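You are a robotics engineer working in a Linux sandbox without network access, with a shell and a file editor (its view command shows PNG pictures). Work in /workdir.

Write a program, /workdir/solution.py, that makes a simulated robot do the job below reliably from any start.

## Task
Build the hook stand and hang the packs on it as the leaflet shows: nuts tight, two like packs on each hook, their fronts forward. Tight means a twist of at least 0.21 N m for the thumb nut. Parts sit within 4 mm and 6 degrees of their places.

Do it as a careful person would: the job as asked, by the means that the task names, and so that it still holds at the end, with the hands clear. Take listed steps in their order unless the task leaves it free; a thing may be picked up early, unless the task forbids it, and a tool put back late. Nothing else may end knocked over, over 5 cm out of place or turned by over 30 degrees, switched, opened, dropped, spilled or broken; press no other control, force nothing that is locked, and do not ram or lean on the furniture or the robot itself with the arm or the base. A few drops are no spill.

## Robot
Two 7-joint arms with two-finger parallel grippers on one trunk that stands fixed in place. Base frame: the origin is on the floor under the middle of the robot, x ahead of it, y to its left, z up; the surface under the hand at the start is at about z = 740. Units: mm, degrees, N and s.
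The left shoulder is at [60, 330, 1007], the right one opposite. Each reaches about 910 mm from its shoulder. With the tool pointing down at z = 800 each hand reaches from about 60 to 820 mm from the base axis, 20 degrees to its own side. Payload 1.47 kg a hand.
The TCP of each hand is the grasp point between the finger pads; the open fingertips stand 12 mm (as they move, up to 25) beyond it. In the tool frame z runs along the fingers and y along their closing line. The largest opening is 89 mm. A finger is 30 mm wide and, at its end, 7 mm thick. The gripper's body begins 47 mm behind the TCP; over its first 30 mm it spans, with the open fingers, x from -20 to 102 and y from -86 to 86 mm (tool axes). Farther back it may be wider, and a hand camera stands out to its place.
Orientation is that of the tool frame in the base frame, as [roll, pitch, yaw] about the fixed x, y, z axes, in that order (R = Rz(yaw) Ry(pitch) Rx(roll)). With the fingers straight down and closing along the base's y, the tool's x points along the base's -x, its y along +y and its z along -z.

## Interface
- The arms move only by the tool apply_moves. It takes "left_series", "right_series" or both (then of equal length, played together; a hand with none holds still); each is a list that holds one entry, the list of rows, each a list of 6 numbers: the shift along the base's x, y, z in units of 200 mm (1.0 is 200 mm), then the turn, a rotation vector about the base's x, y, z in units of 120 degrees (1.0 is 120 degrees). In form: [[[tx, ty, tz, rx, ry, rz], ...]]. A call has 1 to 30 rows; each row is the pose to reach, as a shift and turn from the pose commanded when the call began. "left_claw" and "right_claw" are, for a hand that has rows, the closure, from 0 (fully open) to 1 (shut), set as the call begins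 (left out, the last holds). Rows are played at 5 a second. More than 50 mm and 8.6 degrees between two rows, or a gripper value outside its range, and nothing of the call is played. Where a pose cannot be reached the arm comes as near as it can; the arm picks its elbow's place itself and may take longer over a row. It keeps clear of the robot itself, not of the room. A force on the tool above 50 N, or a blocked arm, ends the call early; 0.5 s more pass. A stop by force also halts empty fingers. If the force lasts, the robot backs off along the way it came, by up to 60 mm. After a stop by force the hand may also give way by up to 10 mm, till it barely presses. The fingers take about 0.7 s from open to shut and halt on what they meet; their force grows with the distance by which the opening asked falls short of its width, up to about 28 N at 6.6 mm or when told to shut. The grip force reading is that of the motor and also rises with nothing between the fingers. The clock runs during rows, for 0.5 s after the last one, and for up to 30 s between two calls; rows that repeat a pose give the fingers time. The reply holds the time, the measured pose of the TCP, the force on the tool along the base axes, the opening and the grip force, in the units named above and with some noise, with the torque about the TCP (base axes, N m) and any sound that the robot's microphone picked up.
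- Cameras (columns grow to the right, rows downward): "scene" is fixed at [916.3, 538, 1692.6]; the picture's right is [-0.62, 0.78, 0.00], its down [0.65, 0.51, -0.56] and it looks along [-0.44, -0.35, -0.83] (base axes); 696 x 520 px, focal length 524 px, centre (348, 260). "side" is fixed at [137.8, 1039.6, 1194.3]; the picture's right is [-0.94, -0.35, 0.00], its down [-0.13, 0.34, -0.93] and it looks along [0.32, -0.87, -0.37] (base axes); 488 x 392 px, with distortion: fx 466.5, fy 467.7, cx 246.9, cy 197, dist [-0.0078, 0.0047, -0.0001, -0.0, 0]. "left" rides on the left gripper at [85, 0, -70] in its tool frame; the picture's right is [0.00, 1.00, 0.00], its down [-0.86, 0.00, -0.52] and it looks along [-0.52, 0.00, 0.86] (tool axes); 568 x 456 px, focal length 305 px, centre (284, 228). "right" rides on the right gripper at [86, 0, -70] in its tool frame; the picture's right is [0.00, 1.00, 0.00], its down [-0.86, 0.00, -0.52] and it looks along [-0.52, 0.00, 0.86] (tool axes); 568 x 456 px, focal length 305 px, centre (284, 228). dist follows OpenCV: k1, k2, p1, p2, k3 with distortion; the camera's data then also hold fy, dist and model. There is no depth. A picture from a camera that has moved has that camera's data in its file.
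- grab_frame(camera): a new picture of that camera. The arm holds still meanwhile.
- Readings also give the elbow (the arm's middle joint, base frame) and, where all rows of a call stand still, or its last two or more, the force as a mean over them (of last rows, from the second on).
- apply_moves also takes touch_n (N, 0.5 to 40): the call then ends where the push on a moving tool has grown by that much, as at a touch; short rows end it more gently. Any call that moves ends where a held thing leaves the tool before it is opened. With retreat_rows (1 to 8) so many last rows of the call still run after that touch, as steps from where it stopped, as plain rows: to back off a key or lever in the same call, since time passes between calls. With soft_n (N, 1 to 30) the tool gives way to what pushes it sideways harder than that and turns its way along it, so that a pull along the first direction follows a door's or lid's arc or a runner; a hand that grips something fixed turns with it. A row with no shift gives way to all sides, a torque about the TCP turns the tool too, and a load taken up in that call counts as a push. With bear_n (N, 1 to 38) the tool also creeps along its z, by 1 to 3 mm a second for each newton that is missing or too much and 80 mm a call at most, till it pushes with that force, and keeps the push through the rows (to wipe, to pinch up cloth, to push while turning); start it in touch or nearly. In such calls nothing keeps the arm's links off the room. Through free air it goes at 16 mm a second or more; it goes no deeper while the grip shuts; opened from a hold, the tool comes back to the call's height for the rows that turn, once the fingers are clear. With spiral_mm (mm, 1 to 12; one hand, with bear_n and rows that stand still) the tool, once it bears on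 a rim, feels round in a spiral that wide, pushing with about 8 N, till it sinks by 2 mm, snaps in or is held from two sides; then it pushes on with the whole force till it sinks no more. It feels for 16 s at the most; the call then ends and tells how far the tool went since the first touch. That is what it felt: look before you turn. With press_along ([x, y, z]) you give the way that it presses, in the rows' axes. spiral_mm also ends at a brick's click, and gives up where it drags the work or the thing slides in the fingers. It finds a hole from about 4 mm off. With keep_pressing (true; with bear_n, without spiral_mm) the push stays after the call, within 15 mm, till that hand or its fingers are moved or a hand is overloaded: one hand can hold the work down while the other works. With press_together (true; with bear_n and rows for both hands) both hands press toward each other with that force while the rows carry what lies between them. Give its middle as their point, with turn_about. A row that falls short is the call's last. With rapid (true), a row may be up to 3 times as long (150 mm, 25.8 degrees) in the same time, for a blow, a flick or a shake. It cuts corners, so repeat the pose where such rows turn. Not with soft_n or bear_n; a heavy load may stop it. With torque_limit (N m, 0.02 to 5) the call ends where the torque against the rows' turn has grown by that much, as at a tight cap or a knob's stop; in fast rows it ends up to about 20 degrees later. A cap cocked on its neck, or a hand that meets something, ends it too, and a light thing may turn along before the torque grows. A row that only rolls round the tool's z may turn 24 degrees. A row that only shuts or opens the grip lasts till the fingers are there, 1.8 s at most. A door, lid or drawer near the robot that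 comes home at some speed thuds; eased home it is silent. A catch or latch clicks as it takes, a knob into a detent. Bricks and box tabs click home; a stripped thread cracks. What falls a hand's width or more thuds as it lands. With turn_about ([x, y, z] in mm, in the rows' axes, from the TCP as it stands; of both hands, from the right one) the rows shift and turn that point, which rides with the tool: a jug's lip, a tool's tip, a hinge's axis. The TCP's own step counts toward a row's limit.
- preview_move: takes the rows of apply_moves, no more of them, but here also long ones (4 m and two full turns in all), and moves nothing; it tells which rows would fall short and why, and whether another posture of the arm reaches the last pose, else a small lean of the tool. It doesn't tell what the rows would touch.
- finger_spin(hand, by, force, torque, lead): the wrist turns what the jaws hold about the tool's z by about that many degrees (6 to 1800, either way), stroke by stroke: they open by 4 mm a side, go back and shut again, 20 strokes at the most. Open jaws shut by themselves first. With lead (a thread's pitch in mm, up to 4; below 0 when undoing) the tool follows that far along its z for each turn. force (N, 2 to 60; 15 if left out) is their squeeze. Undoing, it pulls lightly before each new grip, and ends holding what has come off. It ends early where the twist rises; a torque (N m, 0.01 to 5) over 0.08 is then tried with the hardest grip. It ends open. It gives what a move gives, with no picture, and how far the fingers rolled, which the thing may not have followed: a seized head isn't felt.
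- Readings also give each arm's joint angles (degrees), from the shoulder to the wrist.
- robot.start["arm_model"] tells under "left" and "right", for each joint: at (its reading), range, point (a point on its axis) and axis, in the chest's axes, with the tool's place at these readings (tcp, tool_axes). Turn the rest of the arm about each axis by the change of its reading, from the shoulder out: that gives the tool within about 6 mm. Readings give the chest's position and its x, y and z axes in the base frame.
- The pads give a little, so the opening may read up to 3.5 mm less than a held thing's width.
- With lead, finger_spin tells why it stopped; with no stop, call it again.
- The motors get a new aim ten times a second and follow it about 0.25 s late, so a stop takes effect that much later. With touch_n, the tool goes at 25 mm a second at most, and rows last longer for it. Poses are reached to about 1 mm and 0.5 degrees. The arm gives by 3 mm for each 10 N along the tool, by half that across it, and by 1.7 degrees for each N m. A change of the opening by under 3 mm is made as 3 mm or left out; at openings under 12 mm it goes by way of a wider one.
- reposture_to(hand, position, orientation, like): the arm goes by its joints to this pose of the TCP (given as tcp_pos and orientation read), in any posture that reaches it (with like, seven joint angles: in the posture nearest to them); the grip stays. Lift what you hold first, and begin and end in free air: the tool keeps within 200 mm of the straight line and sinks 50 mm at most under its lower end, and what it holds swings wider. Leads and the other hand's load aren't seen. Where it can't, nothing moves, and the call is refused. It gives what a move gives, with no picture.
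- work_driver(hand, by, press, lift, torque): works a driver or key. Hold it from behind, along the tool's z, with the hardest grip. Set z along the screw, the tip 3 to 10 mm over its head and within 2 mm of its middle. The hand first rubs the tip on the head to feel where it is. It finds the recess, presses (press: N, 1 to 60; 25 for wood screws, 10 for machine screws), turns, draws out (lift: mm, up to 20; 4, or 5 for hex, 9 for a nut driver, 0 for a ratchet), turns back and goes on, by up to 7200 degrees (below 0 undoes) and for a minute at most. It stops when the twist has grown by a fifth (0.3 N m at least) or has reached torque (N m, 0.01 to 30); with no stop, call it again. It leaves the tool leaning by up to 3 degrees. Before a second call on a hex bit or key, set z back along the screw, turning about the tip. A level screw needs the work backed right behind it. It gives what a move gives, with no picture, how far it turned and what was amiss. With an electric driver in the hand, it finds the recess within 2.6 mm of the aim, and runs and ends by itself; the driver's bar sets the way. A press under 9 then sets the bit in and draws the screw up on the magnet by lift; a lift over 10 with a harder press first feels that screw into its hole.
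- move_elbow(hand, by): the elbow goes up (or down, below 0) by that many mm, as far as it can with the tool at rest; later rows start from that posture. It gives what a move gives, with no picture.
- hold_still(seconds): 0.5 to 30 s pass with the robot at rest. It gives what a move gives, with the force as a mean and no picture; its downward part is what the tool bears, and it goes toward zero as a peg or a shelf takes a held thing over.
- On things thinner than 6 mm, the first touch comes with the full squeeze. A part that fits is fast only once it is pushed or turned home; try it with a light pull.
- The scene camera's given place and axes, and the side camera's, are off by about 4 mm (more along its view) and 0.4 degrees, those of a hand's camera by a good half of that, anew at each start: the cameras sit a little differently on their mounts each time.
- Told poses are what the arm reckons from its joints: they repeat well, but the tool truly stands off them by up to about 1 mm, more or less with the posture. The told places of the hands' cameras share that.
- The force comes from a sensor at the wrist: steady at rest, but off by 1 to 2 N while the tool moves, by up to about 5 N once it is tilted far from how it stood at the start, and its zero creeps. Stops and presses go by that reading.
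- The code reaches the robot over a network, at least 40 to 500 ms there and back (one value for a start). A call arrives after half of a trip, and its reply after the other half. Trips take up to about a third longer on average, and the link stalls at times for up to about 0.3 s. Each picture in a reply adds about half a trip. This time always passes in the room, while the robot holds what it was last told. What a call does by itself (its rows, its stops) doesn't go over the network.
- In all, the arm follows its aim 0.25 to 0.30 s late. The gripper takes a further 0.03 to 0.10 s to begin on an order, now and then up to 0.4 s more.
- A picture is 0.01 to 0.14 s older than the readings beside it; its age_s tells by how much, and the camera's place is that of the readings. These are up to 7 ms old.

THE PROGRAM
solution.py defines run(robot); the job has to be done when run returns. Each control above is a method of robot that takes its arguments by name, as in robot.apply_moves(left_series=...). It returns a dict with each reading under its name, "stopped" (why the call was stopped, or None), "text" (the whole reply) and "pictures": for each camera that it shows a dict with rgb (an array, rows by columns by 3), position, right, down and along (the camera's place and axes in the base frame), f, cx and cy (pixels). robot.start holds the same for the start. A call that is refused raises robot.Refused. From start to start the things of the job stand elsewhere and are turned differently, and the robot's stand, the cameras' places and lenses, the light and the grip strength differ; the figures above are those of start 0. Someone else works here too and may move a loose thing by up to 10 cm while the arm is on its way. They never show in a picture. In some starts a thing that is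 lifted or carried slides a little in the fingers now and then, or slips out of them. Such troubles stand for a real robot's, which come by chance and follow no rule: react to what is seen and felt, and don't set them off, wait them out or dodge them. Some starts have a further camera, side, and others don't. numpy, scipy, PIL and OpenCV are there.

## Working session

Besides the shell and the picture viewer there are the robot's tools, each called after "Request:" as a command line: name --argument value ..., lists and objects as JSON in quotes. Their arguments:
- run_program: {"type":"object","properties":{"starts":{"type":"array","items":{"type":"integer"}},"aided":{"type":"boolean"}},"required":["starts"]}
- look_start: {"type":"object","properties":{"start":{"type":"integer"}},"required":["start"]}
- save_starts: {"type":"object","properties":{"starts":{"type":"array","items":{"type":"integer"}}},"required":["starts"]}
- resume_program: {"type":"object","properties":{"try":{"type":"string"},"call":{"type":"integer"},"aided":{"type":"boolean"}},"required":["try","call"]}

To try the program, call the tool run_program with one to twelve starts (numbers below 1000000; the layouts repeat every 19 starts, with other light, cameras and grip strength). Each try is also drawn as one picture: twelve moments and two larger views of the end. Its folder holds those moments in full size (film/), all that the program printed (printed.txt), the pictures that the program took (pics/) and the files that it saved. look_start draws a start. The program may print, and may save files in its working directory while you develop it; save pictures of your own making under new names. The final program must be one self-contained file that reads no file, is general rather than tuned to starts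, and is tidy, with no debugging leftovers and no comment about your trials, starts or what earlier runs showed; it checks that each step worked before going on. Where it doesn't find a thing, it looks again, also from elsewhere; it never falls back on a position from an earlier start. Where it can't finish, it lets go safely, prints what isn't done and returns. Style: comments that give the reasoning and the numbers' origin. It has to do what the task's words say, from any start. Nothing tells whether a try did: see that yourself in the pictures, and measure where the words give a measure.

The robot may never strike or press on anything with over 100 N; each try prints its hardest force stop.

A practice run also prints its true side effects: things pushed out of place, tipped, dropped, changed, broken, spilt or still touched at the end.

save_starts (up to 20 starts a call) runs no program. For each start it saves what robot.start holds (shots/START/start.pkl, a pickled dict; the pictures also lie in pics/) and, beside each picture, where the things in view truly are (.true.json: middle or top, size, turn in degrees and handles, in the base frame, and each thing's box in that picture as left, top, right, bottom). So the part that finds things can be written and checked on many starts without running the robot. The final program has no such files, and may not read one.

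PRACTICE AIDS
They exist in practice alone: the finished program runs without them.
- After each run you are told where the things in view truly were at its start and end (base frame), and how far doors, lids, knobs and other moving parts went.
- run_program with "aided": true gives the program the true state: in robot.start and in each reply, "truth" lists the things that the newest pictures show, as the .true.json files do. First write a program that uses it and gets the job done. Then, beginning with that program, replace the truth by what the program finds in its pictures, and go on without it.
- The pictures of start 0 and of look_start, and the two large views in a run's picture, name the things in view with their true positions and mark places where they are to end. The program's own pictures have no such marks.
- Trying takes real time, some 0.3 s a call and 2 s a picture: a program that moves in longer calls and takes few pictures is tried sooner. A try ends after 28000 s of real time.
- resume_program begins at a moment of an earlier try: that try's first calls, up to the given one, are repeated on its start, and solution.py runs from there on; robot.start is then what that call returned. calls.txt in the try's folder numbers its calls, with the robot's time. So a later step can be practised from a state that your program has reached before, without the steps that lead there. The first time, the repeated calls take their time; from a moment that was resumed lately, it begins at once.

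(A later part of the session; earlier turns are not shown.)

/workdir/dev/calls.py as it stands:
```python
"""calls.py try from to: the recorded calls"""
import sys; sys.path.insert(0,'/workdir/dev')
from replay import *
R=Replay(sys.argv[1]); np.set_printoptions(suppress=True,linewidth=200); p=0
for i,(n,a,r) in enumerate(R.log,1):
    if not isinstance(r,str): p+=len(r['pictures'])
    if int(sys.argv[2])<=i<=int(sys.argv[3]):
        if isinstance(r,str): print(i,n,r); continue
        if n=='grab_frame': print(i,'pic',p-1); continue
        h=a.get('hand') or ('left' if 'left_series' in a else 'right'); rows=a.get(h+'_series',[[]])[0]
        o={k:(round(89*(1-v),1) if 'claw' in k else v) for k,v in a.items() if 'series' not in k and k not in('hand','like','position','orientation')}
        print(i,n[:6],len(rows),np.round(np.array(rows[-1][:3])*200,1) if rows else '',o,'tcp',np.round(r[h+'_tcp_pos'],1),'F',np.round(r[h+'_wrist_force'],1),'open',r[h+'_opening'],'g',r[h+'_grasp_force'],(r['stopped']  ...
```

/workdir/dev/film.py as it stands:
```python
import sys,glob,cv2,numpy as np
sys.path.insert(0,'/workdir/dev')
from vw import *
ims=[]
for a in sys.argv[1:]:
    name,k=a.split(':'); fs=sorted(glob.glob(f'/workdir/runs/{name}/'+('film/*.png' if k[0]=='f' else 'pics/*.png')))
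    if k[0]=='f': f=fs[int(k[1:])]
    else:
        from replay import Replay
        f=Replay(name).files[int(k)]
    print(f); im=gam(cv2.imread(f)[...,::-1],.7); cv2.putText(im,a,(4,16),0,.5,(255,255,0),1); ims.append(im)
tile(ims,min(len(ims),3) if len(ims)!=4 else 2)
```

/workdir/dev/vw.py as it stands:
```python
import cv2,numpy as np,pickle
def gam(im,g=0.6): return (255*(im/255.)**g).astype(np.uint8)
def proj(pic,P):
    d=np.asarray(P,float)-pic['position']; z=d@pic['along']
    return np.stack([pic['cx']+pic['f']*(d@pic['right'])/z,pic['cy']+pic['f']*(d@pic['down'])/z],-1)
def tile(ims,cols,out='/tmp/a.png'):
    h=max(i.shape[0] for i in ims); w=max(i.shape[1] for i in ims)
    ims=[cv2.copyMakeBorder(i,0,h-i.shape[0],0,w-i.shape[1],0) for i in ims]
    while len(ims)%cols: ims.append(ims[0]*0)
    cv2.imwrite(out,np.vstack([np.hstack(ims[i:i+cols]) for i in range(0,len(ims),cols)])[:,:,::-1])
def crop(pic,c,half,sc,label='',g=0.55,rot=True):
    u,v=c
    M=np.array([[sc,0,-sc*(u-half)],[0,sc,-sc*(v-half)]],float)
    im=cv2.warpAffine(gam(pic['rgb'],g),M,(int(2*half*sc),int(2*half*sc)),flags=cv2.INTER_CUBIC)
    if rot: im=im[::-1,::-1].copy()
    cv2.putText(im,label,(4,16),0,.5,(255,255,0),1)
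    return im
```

```bash
cd /workdir; python3 dev/calls.py 017_start13 68 74 200; python3 dev/calls.py 017_start13 82 87 20; python3 dev/calls.py 017_start8 68 74 20;  python3 dev/calls.py 017_start8 130 134 120; python3 dev/calls.py 017_start14 68 73 20; python3 dev/film.py 017_start13:29 017_start13:30 017_start8:29 017_start8:30 017_start8:48 017_start8:49
```

```text
68 apply_ 15 [-14.6  80.8  42.3] {'left_claw': 0.0} tcp [381.3 145.9 906. ] F [0.  0.2 0.1] open 0.0 g 17.5  
69 apply_ 25 [   0.    0. -115.] {'touch_n': 5} tcp [381.7 145.3 790.5] F [0.2 0.2 0.1] open 0.0 g 18.4  
70 apply_ 17 [  0.   0. -16.] {'touch_n': 3} tcp [381.8 146.3 782.3] F [0.3 0.2 0.2] open 0.0 g 18.0 stopped in row 11 (left hand): the force on the tool changed by as much as was asked; the commanded pose now lies on the row's line, as far along as the tool got 
71 apply_ 2 [ 0.  0. -2.] {} tcp [382.1 146.1 782.3] F [-1.6  1.3  6. ] open 0.0 g 16.1  
72 apply_ 14 [29.7 52.2 -2. ] {'touch_n': 15} tcp [387.6 155.1 782.5] F [0.2 0.2 0.1] open 0.0 g 18.2 stopped in row 5 (left hand): the force on the tool passed its limit at 50 N (the readings are from after the stop); the commanded pose is now the measured one 
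73 apply_ 14 [ 0.1 -0.1 65. ] {'touch_n': 8} tcp [387.9 154.7 847.5] F [0.3 0.2 0. ] open 0.0 g 18.3  
74 apply_ 3 [-38.8   0.   36.9] {'left_claw': 89.0} tcp [348.7 154.3 884.2] F [0.3 0.1 0. ] open 88.7 g 0.1  
82 apply_ 17 [ -0.5 166.4  19. ] {'left_claw': 0.0} tcp [573.5 432.8 896.1] F [0.1 0.  0.3] open 0.0 g 17.9  
83 apply_ 24 [-14.1 -80.1 -81.3] {'touch_n': 5} tcp [558.8 353.2 814.8] F [0.  0.4 0.3] open 0.0 g 18.1  
84 apply_ 17 [  0.   0. -16.] {'touch_n': 3} tcp [559.2 353.3 807.8] F [-0.1  0.1  0.5] open 0.0 g 18.3 stopped in row 11 (l 
85 apply_ 2 [ 0.  0. -2.] {} tcp [559.3 353.3 807.8] F [-1.5  0.4  4.9] open 0.0 g 15.7  
86 apply_ 13 [29.9 52.  -2. ] {'touch_n': 15} tcp [589.9 402.8 807.8] F [-1.6 -1.4  8.1] open 0.0 g 15.8  
87 apply_ 15 [ 6.7 38.3 48.9] {'touch_n': 8} tcp [595.9 443.5 852.4] F [0.  0.  0.2] open 0.0 g 18.2  
68 apply_ 16 [-70.  -28.6  41.7] {'left_claw': 0.0} tcp [570.1 389.9 904.3] F [-0.1  0.1  0.4] open 0.0 g 23.0  
69 apply_ 24 [   0.    0. -115.] {'touch_n': 5} tcp [569.7 390.7 789.5] F [-0.4 -0.2  0.5] open 0.0 g 22.4  
70 apply_ 17 [  0.   0. -16.] {'touch_n': 3} tcp [570.3 390.7 782.5] F [0.  0.1 0.8] open 0.0 g 23.0 stopped in row 11 (l 
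71 apply_ 2 [ 0.  0. -2.] {} tcp [570.6 390.7 782.6] F [-0.8 -0.1  4.4] open 0.0 g 23.1  
72 apply_ 13 [59.7  0.  -2.1] {'touch_n': 15} tcp [629.6 390.8 778.1] F [-0.6  0.   0.3] open 0.0 g 22.9  
73 apply_ 14 [-0.1 -0.1 65. ] {'touch_n': 8} tcp [629.6 390.  843.5] F [-0.2  0.   0.2] open 0.0 g 23.1  
74 apply_ 3 [ -2.3 -37.7  38.8] {'left_claw': 89.0} tcp [627.4 352.  882.5] F [-0.3 -0.2  0. ] open 88.7 g 0.0  
130 apply_ 22 [-112.9 -164.1  -28.5] {'left_claw': 0.0} tcp [459.7 -79.  840. ] F [-0.7  0.3  0.2] open 0.0 g 20.5  
131 apply_ 25 [ 82.8  69.5 -39.3] {'touch_n': 5} tcp [542.8  -9.  801.6] F [-0.7  0.4  0.5] open 0.0 g 20.8  
132 apply_ 17 [  0.  -0. -16.] {'touch_n': 3} tcp [542.6  -9.2 785.5] F [-0.8  0.6  0.3] open 0.0 g 20.3  
133 apply_ 14 [-39.6 -33.2  28.8] {'touch_n': 8} tcp [502.3 -43.  814.9] F [-0.8  0.3  0.4] open 0.0 g 20.4  
134 apply_ 14 [84.5 71.2 76.4] {'left_claw': 89.0} tcp [587.5  28.6 891.4] F [-0.3 -0.2  0.3] open 88.7 g 0.2  
68 apply_ 9 [19.1 33.6 21.3] {'left_claw': 0.0} tcp [364.3 217.7 913.8] F [ 0.2  0.3 -0.3] open 0.0 g 22.5  
69 apply_ 24 [   0.    0. -115.] {'touch_n': 5} tcp [364.6 218.7 798.8] F [ 0.   0.4 -0.5] open 0.0 g 22.6  
70 apply_ 17 [  0.   0. -16.] {'touch_n': 3} tcp [364.7 218.2 790. ] F [-0.1  0.3 -0.2] open 0.0 g 22.1 stopped in row 11 (l 
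71 apply_ 2 [ 0.  0. -2.] {} tcp [365.2 217.9 790. ] F [-2.4  1.3  6.3] open 0.0 g 22.8  
72 apply_ 14 [-30.5  52.3  -2. ] {'touch_n': 15} tcp [336.5 269.2 790.1] F [ 1.9 -2.2  8.3] open 0.0 g 22.8  
73 apply_ 14 [-0.   0.2 65. ] {'touch_n': 8} tcp [333.7 270.8 851.2] F [ 0.   0.5 -1. ] open 0.0 g 22.9  
/workdir/runs/017_start13/pics/084_left.png
/workdir/runs/017_start13/pics/094_left.png
/workdir/runs/017_start8/pics/084_left.png
/workdir/runs/017_start8/pics/095_left.png
/workdir/runs/017_start8/pics/158_left.png
/workdir/runs/017_start8/pics/166_left.png
```

View /tmp/a.png

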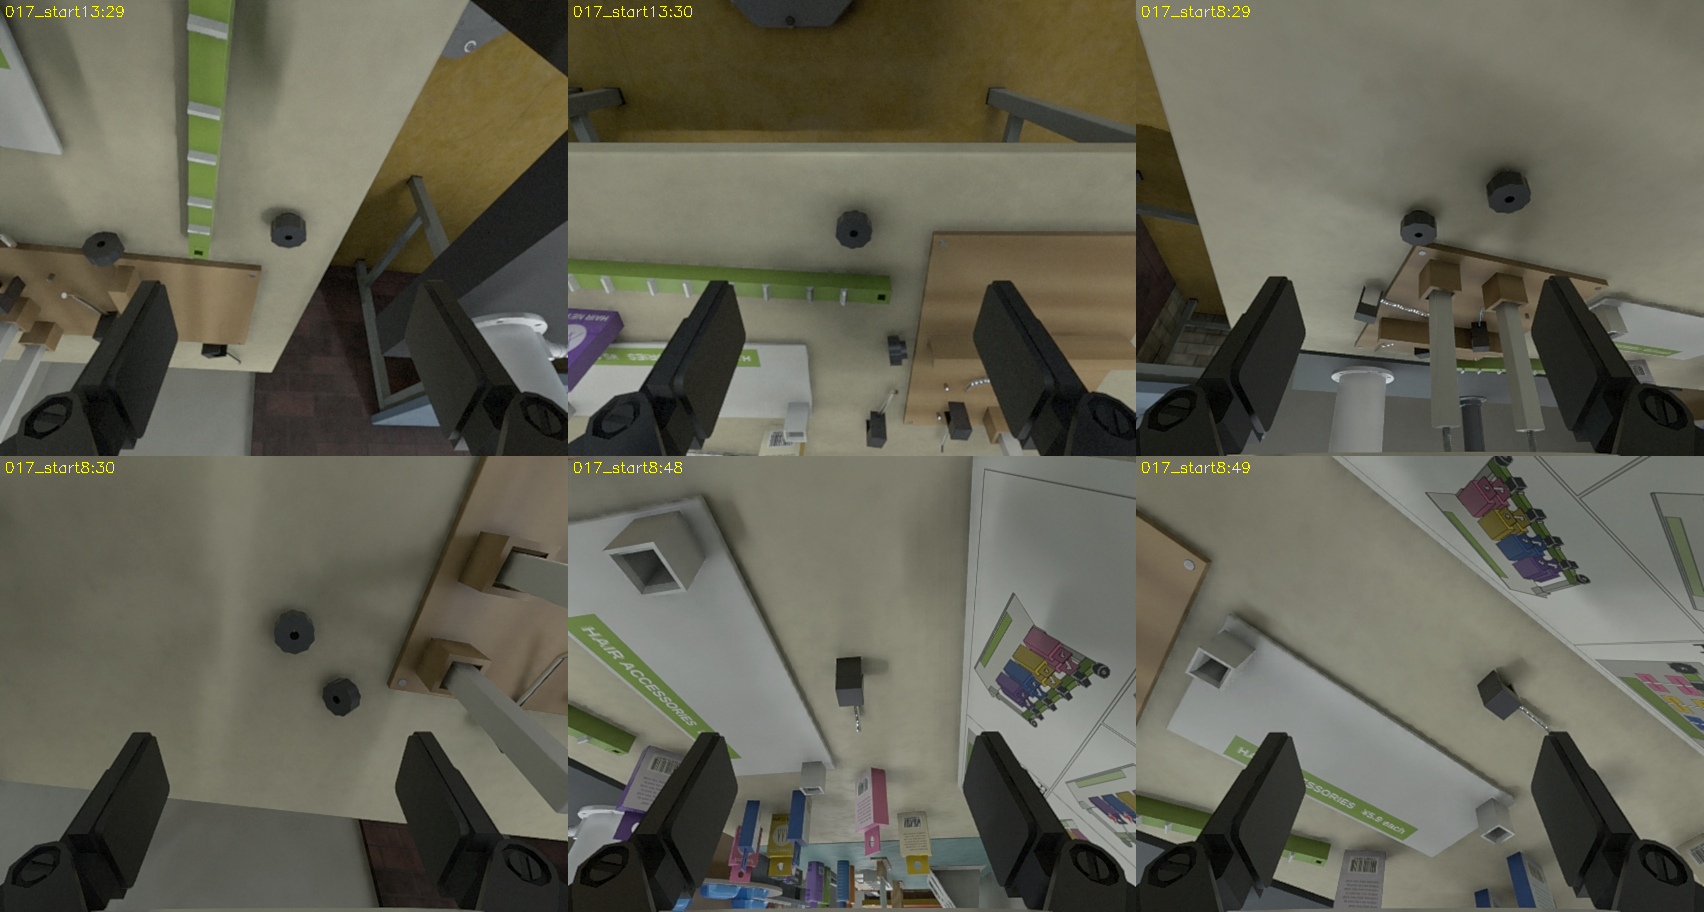

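```bash
cd /workdir; wc -l src/*.py; cat src/a_geom.py src/b_parts.py
```

```text
   216 src/a_geom.py
   180 src/b_parts.py
   164 src/c_fit.py
   308 src/d_find.py
   196 src/e_arm.py
   621 src/f_plan.py
   294 src/g_scout.py
   351 src/h_build.py
  2330 total
import itertools

import cv2
import numpy as np
from scipy import ndimage
from scipy.spatial.transform import Rotation

EX, EY, EZ = np.eye(3)


# ---------------------------------------------------------------- poses (4 x 4 matrices, mm, degrees)

def turn(axis, degrees):
    return Rotation.from_rotvec(np.asarray(axis, float) * degrees, degrees=True).as_matrix()


def pose(p=(0, 0, 0), R=None):
    T = np.eye(4)
    T[:3, 3] = p
    if R is not None:
        T[:3, :3] = R
    return T


def flat_pose(x, y, z, yaw):
    return pose((x, y, z), turn(EZ, yaw))


def inv(T):
    return pose(-T[:3, :3].T @ T[:3, 3], T[:3, :3].T)


def carry(T, P):
    """Points of a frame, given in the frame around it."""
    return np.asarray(P, float) @ T[:3, :3].T + T[:3, 3]


def shifted(T, d):
    return pose(T[:3, 3] + d, T[:3, :3])


def turned(T, R, about):
    return pose(about + R @ (T[:3, 3] - about), R @ T[:3, :3])


def rotvec(R):
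    return Rotation.from_matrix(R).as_rotvec(degrees=True)


def from_rotvec(v):
    return Rotation.from_rotvec(v, degrees=True).as_matrix()


def norm(v):
    return np.linalg.norm(v, axis=-1)


def unit(v):
    v = np.asarray(v, float)
    return v / np.maximum(norm(v)[..., None], 1e-9)


def wrap(a, period=360.0):
    return (a + period / 2) % period - period / 2


def heading(v):
    return np.degrees(np.arctan2(v[1], v[0]))


def angle(a, b):
    return np.degrees(np.arccos(np.clip(unit(a) @ unit(b), -1, 1)))


def yaw_of(T):
    return heading(T[:3, 0])


def tilt_of(T):
    return angle(T[:3, 2], EZ)


def apart(A, B):
    """Distance and angle between two poses."""
    return norm(A[:3, 3] - B[:3, 3]), norm(rotvec(A[:3, :3] @ B[:3, :3].T))


def between(A, B, share):
    return pose(A[:3, 3] + share * (B[:3, 3] - A[:3, 3]), from_rotvec(share * rotvec(B[:3, :3] @ A[:3, :3].T)) @ A[:3, :3])


def line(corners, mm, degrees=8.0):
    """Poses in even steps from the first corner (left out) through the others."""
    poses = []
    for A, B in zip(corners, corners[1:]):
        n = int(max(1, *np.ceil(np.array(apart(A, B)) / (mm, degrees))))
        poses += [between(A, B, i / n) for i in range(1, n + 1)]
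    return poses


# ---------------------------------------------------------------- shapes

class Solid:
    """A convex prism: a counter-clockwise outline drawn out from z0 to z1, in the frame T."""

    def __init__(self, outline, z0, z1, T=np.eye(4), smooth=False):
        outline = np.asarray(outline, float)
        n = len(outline)
        side = unit(np.roll(outline, -1, 0) - outline)
        normals = np.vstack([np.c_[side[:, 1], -side[:, 0], np.zeros(n)], -EZ, EZ])
        self.V = carry(T, np.vstack([np.c_[outline, np.full(n, z)] for z in (z0, z1)]))
        self.N = normals @ T[:3, :3].T
        self.D = (self.V @ self.N.T).max(0)
        # An edge is (corner, corner, face, face, only seen as an outline).
        self.edges = []
        for i in range(n):
            j = (i + 1) % n
            self.edges += [(i, j, i, n, False), (n + i, n + j, i, n + 1, False), (j, n + j, i, j, smooth)]

    def distance(self, P):
        """Lower bound of the distance of points from the solid; below 0 inside."""
        return (P @ self.N.T - self.D).max(-1)

    def entry(self, origin, rays, grow=0.0):
        """Where rays enter the solid, in units of their length; inf where they miss."""
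        room = self.D + grow - self.N @ origin
        rate = rays @ self.N.T
        rate = np.where(np.abs(rate) < 1e-9, 1e-9, rate)
        t = room / rate
        near = np.where(rate < 0, t, 0.0).max(-1)
        far = np.where(rate > 0, t, np.inf).min(-1)
        return np.where(near < far, near, np.inf)


def rectangle(x0, x1, y0, y1):
    return [(x0, y0), (x1, y0), (x1, y1), (x0, y1)]


def circle(r, n=16):
    a = np.arange(n) * 2 * np.pi / n
    return np.c_[r * np.cos(a), r * np.sin(a)]


def box(x0, x1, y0, y1, z0, z1):
    return Solid(rectangle(x0, x1, y0, y1), z0, z1)


def rod(a, b, r):
    a, b = np.asarray(a, float), np.asarray(b, float)
    z = unit(b - a)
    x = unit(np.cross(z, np.eye(3)[np.argmin(np.abs(z))]))
    return Solid(circle(r), 0, norm(b - a), pose(a, np.c_[x, np.cross(z, x), z]), smooth=True)


def drawn(outline, T):
    """Edges of an outline that lies in a face (the x-y plane of T): a print or the rim of a hole."""
    P = carry(T, np.c_[np.asarray(outline, float), np.zeros(len(outline))])
    return [(a, b, T[:3, 2], T[:3, 2], False) for a, b in zip(P, np.roll(P, -1, 0))]


class Shape:
    """Solids, with points strung along all edges that a picture may show."""

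    def __init__(self, solids, lines=(), step=2.0, plain=()):
        self.solids = list(solids) + list(plain)
        self.V = np.vstack([s.V for s in self.solids])
        self.low, self.high = self.V.min(0), self.V.max(0)
        self.middle = (self.low + self.high) / 2
        self.radius = norm(self.V - self.middle).max()
        self.N, self.D = np.vstack([s.N for s in self.solids]), np.concatenate([s.D for s in self.solids])
        self.first_faces = np.cumsum([0] + [len(s.D) for s in self.solids[:-1]])
        # For clearances: points on every edge, 4 mm apart at the most.
        self.hull = np.unique(np.vstack([np.linspace(s.V[a], s.V[b], 2 + int(norm(s.V[a] - s.V[b]) / 4))
                                         for s in self.solids for a, b, *_ in s.edges]).round(1), axis=0)
        edges = [(s.V[a], s.V[b], s.N[f], s.N[g], smooth, s) for s in solids for a, b, f, g, smooth in s.edges]
        rows = []
        for a, b, f, g, smooth, own in edges + [edge + (None,) for edge in lines]:
            n = max(1, int(round(norm(b - a) / step)))
            P = a + np.outer((np.arange(n) + 0.5) / n, b - a)
            keep = np.ones(n, bool)
            for other in self.solids if own else ():
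                # Where two solids are joined there is no edge.
                if other is not own:
                    keep &= (other.distance(P + 0.2 * f) > 0.01) & (other.distance(P + 0.2 * g) > 0.01)
            rows += [np.r_[p, unit(b - a), f, g, smooth] for p in P[keep]]
        rows = np.array(rows).reshape(-1, 13)
        self.P, self.T, self.F, self.G = (rows[:, i:i + 3] for i in (0, 3, 6, 9))
        self.smooth = rows[:, 12] > 0

    def distance(self, P):
        return np.maximum.reduceat(P @ self.N.T - self.D, self.first_faces, -1).min(-1)

    def entry(self, T, origin, rays, grow=0.0):
        """As Solid.entry, for the shape standing at T."""
        o, rays = carry(inv(T), origin), rays @ T[:3, :3]
        t = np.full(len(rays), np.inf)
        near = norm(np.cross(self.middle - o, unit(rays))) < self.radius + 2 * max(grow, 0)
        if near.any():
            t[near] = np.min([s.entry(o, rays[near], grow) for s in self.solids], 0)
        return t


def gap(a, A, b, B, enough):
    """The distance between the shapes a and b at the poses A and B, or enough if it is more than that."""
    M = inv(B) @ A
    if norm(carry(M, a.middle) - b.middle) < a.radius + b.radius + enough:
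        for one, other, M in ((a, b, M), (b, a, inv(M))):
            P, near = carry(M, one.hull), max(enough, 0)
            P = P[((P > other.low - near) & (P < other.high + near)).all(1)]
            if len(P):
                enough = min(enough, other.distance(P).min())
    return enough


def lowest(shape, T):
    return (shape.V @ T[2, :3]).min() + T[2, 3]


# ---------------------------------------------------------------- the parts
# Sizes were measured in hand-camera pictures. In each part's frame z is up from its foot and -y is its front.

TABLE = 740.0
PLATE = 6.8                      # top of the base plate, on which the posts stand
SOCKET_X, SOCKET_Y, SOCKET_TOP = 146.0, 45.0, 39.0
POST_SHOULDER, POST_TOP = 127.5, 159.0
BAR_TOP = 20.0
HOOK_X = (-99.0, -33.0, 33.0, 99.0)            # middles between the bar's pairs of ribs
SADDLE_ROOF, SADDLE_TOP = 19.3, 32.0
WIRE = np.array([(0, -11.5, 6.3), (0, -71.0, 8.3), (0, -80.5, 13.5)])    # root, bend and tip
WIRE_R = 2.5
NUT_TOP = 18.0
PACK_BOX, PACK_HOLE, HOLE_R = 70.0, 85.7, 6.0
COLOURS = ('pink', 'yellow', 'blue', 'purple')
ROWS = (-23.0, -63.0)            # the two rows of packs, from the bar's middle, as the leaflet's view from above has them
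BOARD_TOP, HOLDER_X, RAIL_Y, RAIL_TOP = 8.0, 35.0, -135.0, 36.0

FACING_FRONT = np.c_[EX, EZ, -EY]              # a frame whose x-y plane is a front face
LEAFLET = pose(R=turn(EX, 60))                 # the sheet's plane on its easel
LEAFLET_LABEL = rectangle(48, 155, 19, 34)     # the base's label in the view from above, which is drawn to half size
BASE_LABEL = rectangle(-110, 110, -65, -35.2)
PACK_BACK = np.array([(-25.9, 10.9, 0), (25.9, 10.9, 0), (25.9, 10.9, PACK_BOX), (-25.9, 10.9, PACK_BOX)])


def make_base():
    solids = [box(-161.3, 161.3, -69.5, 69.5, 3, PLATE)]
    lines = drawn(BASE_LABEL, pose((0, 0, PLATE)))
    for x in (-SOCKET_X, SOCKET_X):
        solids.append(box(x - 12.5, x + 12.5, SOCKET_Y - 12.5, SOCKET_Y + 12.5, PLATE, SOCKET_TOP))
        lines += drawn(rectangle(-10.4, 10.4, -10.4, 10.4), pose((x, SOCKET_Y, SOCKET_TOP)))
    return Shape(solids, lines, 3.0)


def make_bar():
    solids = [box(-154, 154, -7.9, 7.9, 0, BAR_TOP)]
    lines = []
    for x in (-SOCKET_X, SOCKET_X):
        lines += drawn(rectangle(-3.5, 3.5, -3.5, 3.5), pose((x, 0, BAR_TOP)))
    for middle, side in itertools.product(HOOK_X, (-14.5, 14.5)):
        x = middle + side
        rib = [(x - 2.9, BAR_TOP), (x + 2.9, BAR_TOP), (x + 1.1, 24.2), (x - 1.1, 24.2)]
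        solids.append(Solid(rib, -7.9, 7.9, pose(R=FACING_FRONT)))
    return Shape(solids, lines, 2.5)


def make_saddle():
    return [box(-9.9, 9.9, -11.4, 11.4, SADDLE_ROOF, 31.7),
            box(-9.9, 9.9, -11.4, -8.6, 0, SADDLE_ROOF), box(-9.9, 9.9, 8.6, 11.4, 0, SADDLE_ROOF)]


def make_pack():
    lines = []
    for side in (0, 180):
        lines += drawn(circle(HOLE_R) + (0, PACK_HOLE), pose(R=turn(EZ, side)) @ pose((0, -1, 0), FACING_FRONT))
    return Shape([box(-25.9, 25.9, -10.9, 10.9, 0, PACK_BOX), box(-18.9, 18.9, -1, 1, PACK_BOX, 98.5)], lines)


def make_board():
    """The fixed board on which the posts come, with their two holders, a rail and two pins."""
    solids = [box(-68, 148, -260, 30, 0, BOARD_TOP), box(-58, 138, RAIL_Y - 7.5, RAIL_Y + 7.5, BOARD_TOP, RAIL_TOP)]
    solids += [box(x - 15, x + 15, -15, 15, BOARD_TOP, RAIL_TOP) for x in (-HOLDER_X, HOLDER_X)]
    return Shape(solids, step=4.0, plain=[rod((108, y, BOARD_TOP), (108, y, 18), 2.5) for y in (0, -62)])


def make_easel():
    body = Solid([(2, 0), (200, 0), (165, 277), (160, 277)], -210, 210, pose(R=np.c_[EY, EZ, EX]))
    lines = sum((drawn(r, LEAFLET) for r in (rectangle(-210, 210, 7, 320), rectangle(22, 181, 17, 85.5), LEAFLET_LABEL)), [])
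    return Shape([], lines, 6.0, plain=[body])


BASE, BAR, PACK, BOARD, EASEL = make_base(), make_bar(), make_pack(), make_board(), make_easel()
POST = Shape([box(-8, 8, -8, 8, 0, POST_SHOULDER), rod((0, 0, POST_SHOULDER), (0, 0, POST_TOP), 3)])
SADDLE = Shape(make_saddle(), step=1.5)
# The bright wire mirrors its surroundings, and its edges are only steady from close by.
HOOK = Shape(make_saddle(), step=1.5, plain=[rod(a, b, WIRE_R) for a, b in zip(WIRE, WIRE[1:])])
NEAR_HOOK = Shape(HOOK.solids, step=1.5)
NUT = Shape([rod((0, 0, 5), (0, 0, NUT_TOP), 13.5), rod((0, 0, 0), (0, 0, 5), 9)],
            drawn(circle(3.2, 12), pose((0, 0, NUT_TOP))) + drawn(circle(3.2, 12), pose(R=turn(EX, 180))), 1.5)


def lying(up):
    """The axes of a thing that lies with this one of its own pointing up."""
    return from_rotvec(unit(np.cross(up, EZ) + 1e-6 * EX) * angle(up, EZ))


class Kind:
    """A sort of thing.

    marked: its solids that bear the colour it is sought by; ups: the axes that may point up when it lies at rest;
    folds: how often its outline repeats round z; alike: how often the part itself does;
    spots: (points, their face's normal, +1 if they have the colour or -1 if not), which tell its sides apart.
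    """

    def __init__(self, name, shape, marked, ups, folds=1, alike=1, spots=()):
        self.name, self.shape, self.marked, self.spots = name, shape, marked, spots
        self.loose = len(ups) > 1
        V = np.vstack([s.V for s in marked])
        self.middle = (V.min(0) + V.max(0)) / 2
        self.radius = norm(V - self.middle).max()
        self.rests = [lying(up) for up in ups]
        self.twins = [pose(R=turn(EZ, 360 * i / folds)) for i in range(folds)]
        self.alike = [pose(R=turn(EZ, 360 * i / alike)) for i in range(alike)]

    def resting(self, R, xy, level):
        """The pose with these axes that lies on the level, its middle over xy."""
        return pose(np.r_[xy - (R @ self.middle)[:2], level - self.loose * (self.shape.V @ R[2]).min()], R)

    def differ(self, A, B):
        """How far apart two poses look: mm at the middle, and degrees."""
        return norm(carry(A, self.middle) - carry(B, self.middle)), min(apart(A @ S, B)[1] for S in self.twins)


# The bar's ribs are white. A pack's front has its full colour round a white disc, and its back is pale.
RIB_SPOTS = [([(x + d, y, z) for x in HOOK_X for d in (-14.5, 14.5)], normal, sign)
             for y, z, normal, sign in ((0, 22, EZ, -1), (0, 0, -EZ, 1), (-8, 8, -EY, 1), (8, 8, EY, 1))]
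FACE_SPOTS = [(list(itertools.product((-21, -18, 18, 21), [11 * side], (18, 48, 52, 55))), side * EY, -side) for side in (-1, 1)]
KINDS = {k.name: k for k in (
    Kind('base', BASE, [Solid(BASE_LABEL, PLATE - 0.5, PLATE)], [EZ]),
    Kind('board', BOARD, BOARD.solids[:4], [EZ]),
    Kind('easel', EASEL, [Solid(LEAFLET_LABEL, -0.5, 0, LEAFLET)], [EZ]),
    Kind('post', POST, POST.solids[:1], [EZ, EX], 4, 4),
    Kind('bar', BAR, BAR.solids[:1], [EZ, -EZ, EY], 2, 2, RIB_SPOTS),
    Kind('nut', NUT, NUT.solids, [EZ, -EZ, EX], 12, 12),
    Kind('hook', HOOK, HOOK.solids[:3], [EZ, -EZ, EX, -EY], 2),
    Kind('pack', PACK, PACK.solids, [EZ, EY, -EY, EX, -EX], 2, 1, FACE_SPOTS))}
STOCK = {('board', 'wood'): 1, ('base', 'green'): 1, ('bar', 'green'): 1, ('easel', 'green'): 1,
         **{('pack', colour): 2 for colour in COLOURS}, ('hook', 'dark'): 4, ('nut', 'dark'): 2, ('post', 'grey'): 2}


class Thing:
    def __init__(self, kind, colour, T):
        self.kind, self.shape, self.colour, self.T = kind, kind.shape, colour, T
        self.slot = None         # the slot that it is in, well seated or not
        self.placed = False      # whether it has been seen to sit as it should
        self.seen_by = None      # the arm that has measured it; the two arms reckon about 1.5 mm apart

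    def __str__(self):
        return f'{self.colour} pack' if self.shape is PACK else self.kind.name

    @property
    def middle(self):
        return carry(self.T, self.kind.middle)


# ---------------------------------------------------------------- the hand (tool frame)

OPEN = 89.0
DOWN = np.diag([-1.0, 1.0, -1.0])
# The hand camera's nominal place; the columns are the picture's right, down and along.
MOUNT = pose((85.6, 0, -70), np.c_[EY, unit((-0.856, 0, -0.517)), unit((-0.517, 0, 0.856))])
HANDS = {}


def fingertip(opening):
    """How far the fingertips stand beyond the TCP: they swing on 55 mm links, from 12 mm (open) to 25."""
    return np.sqrt(55.0 ** 2 - (35.5 - (OPEN - opening) / 2) ** 2) - 30.0


def hand_shape(opening):
    """Fingers, links, body, camera and wrist, as measured with the other hand's camera."""
    w = int(round(opening))
    if w not in HANDS:
        tip, y = fingertip(w), w / 2
        knuckle = (np.interp(w, (0, 18, 56, 89), (52, 60, 76, 87)), np.interp(w, (0, 18, 56, 89), (-40, -43, -55, -68)))
        link = [(y + 1, tip - 43), (min(y, 30), -60), (50, -86), (knuckle[0], knuckle[1] - 6), knuckle, (y + 13, tip - 42)]
        link = cv2.convexHull(np.float32(link))[:, 0]
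        solids = []
        for side in (0, 180):
            T = pose(R=turn(EZ, side))
            solids += [Solid(rectangle(-15, 15, y, y + 7), tip - 43, tip, T),
                       Solid(rectangle(-15, 15, y + 7, y + 13), tip - 43, tip - 13, T),
                       Solid(link, -14, 14, T @ pose(R=np.c_[EY, EZ, EX]))]
        solids += [Solid([(-38, -150), (38, -150), (27, -47), (-27, -47)], -53, 53, pose(R=FACING_FRONT)),
                   box(-57, -30, -27, 27, -120, -80), Solid(circle(52, 8), -260, -150),
                   Solid([(35, -130), (103, -88), (103, -54), (72, -54), (35, -115)], -16, 16, pose(R=FACING_FRONT))]
        HANDS[w] = Shape(solids, step=4.0), Shape(solids[:7], step=50.0)
    return HANDS[w]
```

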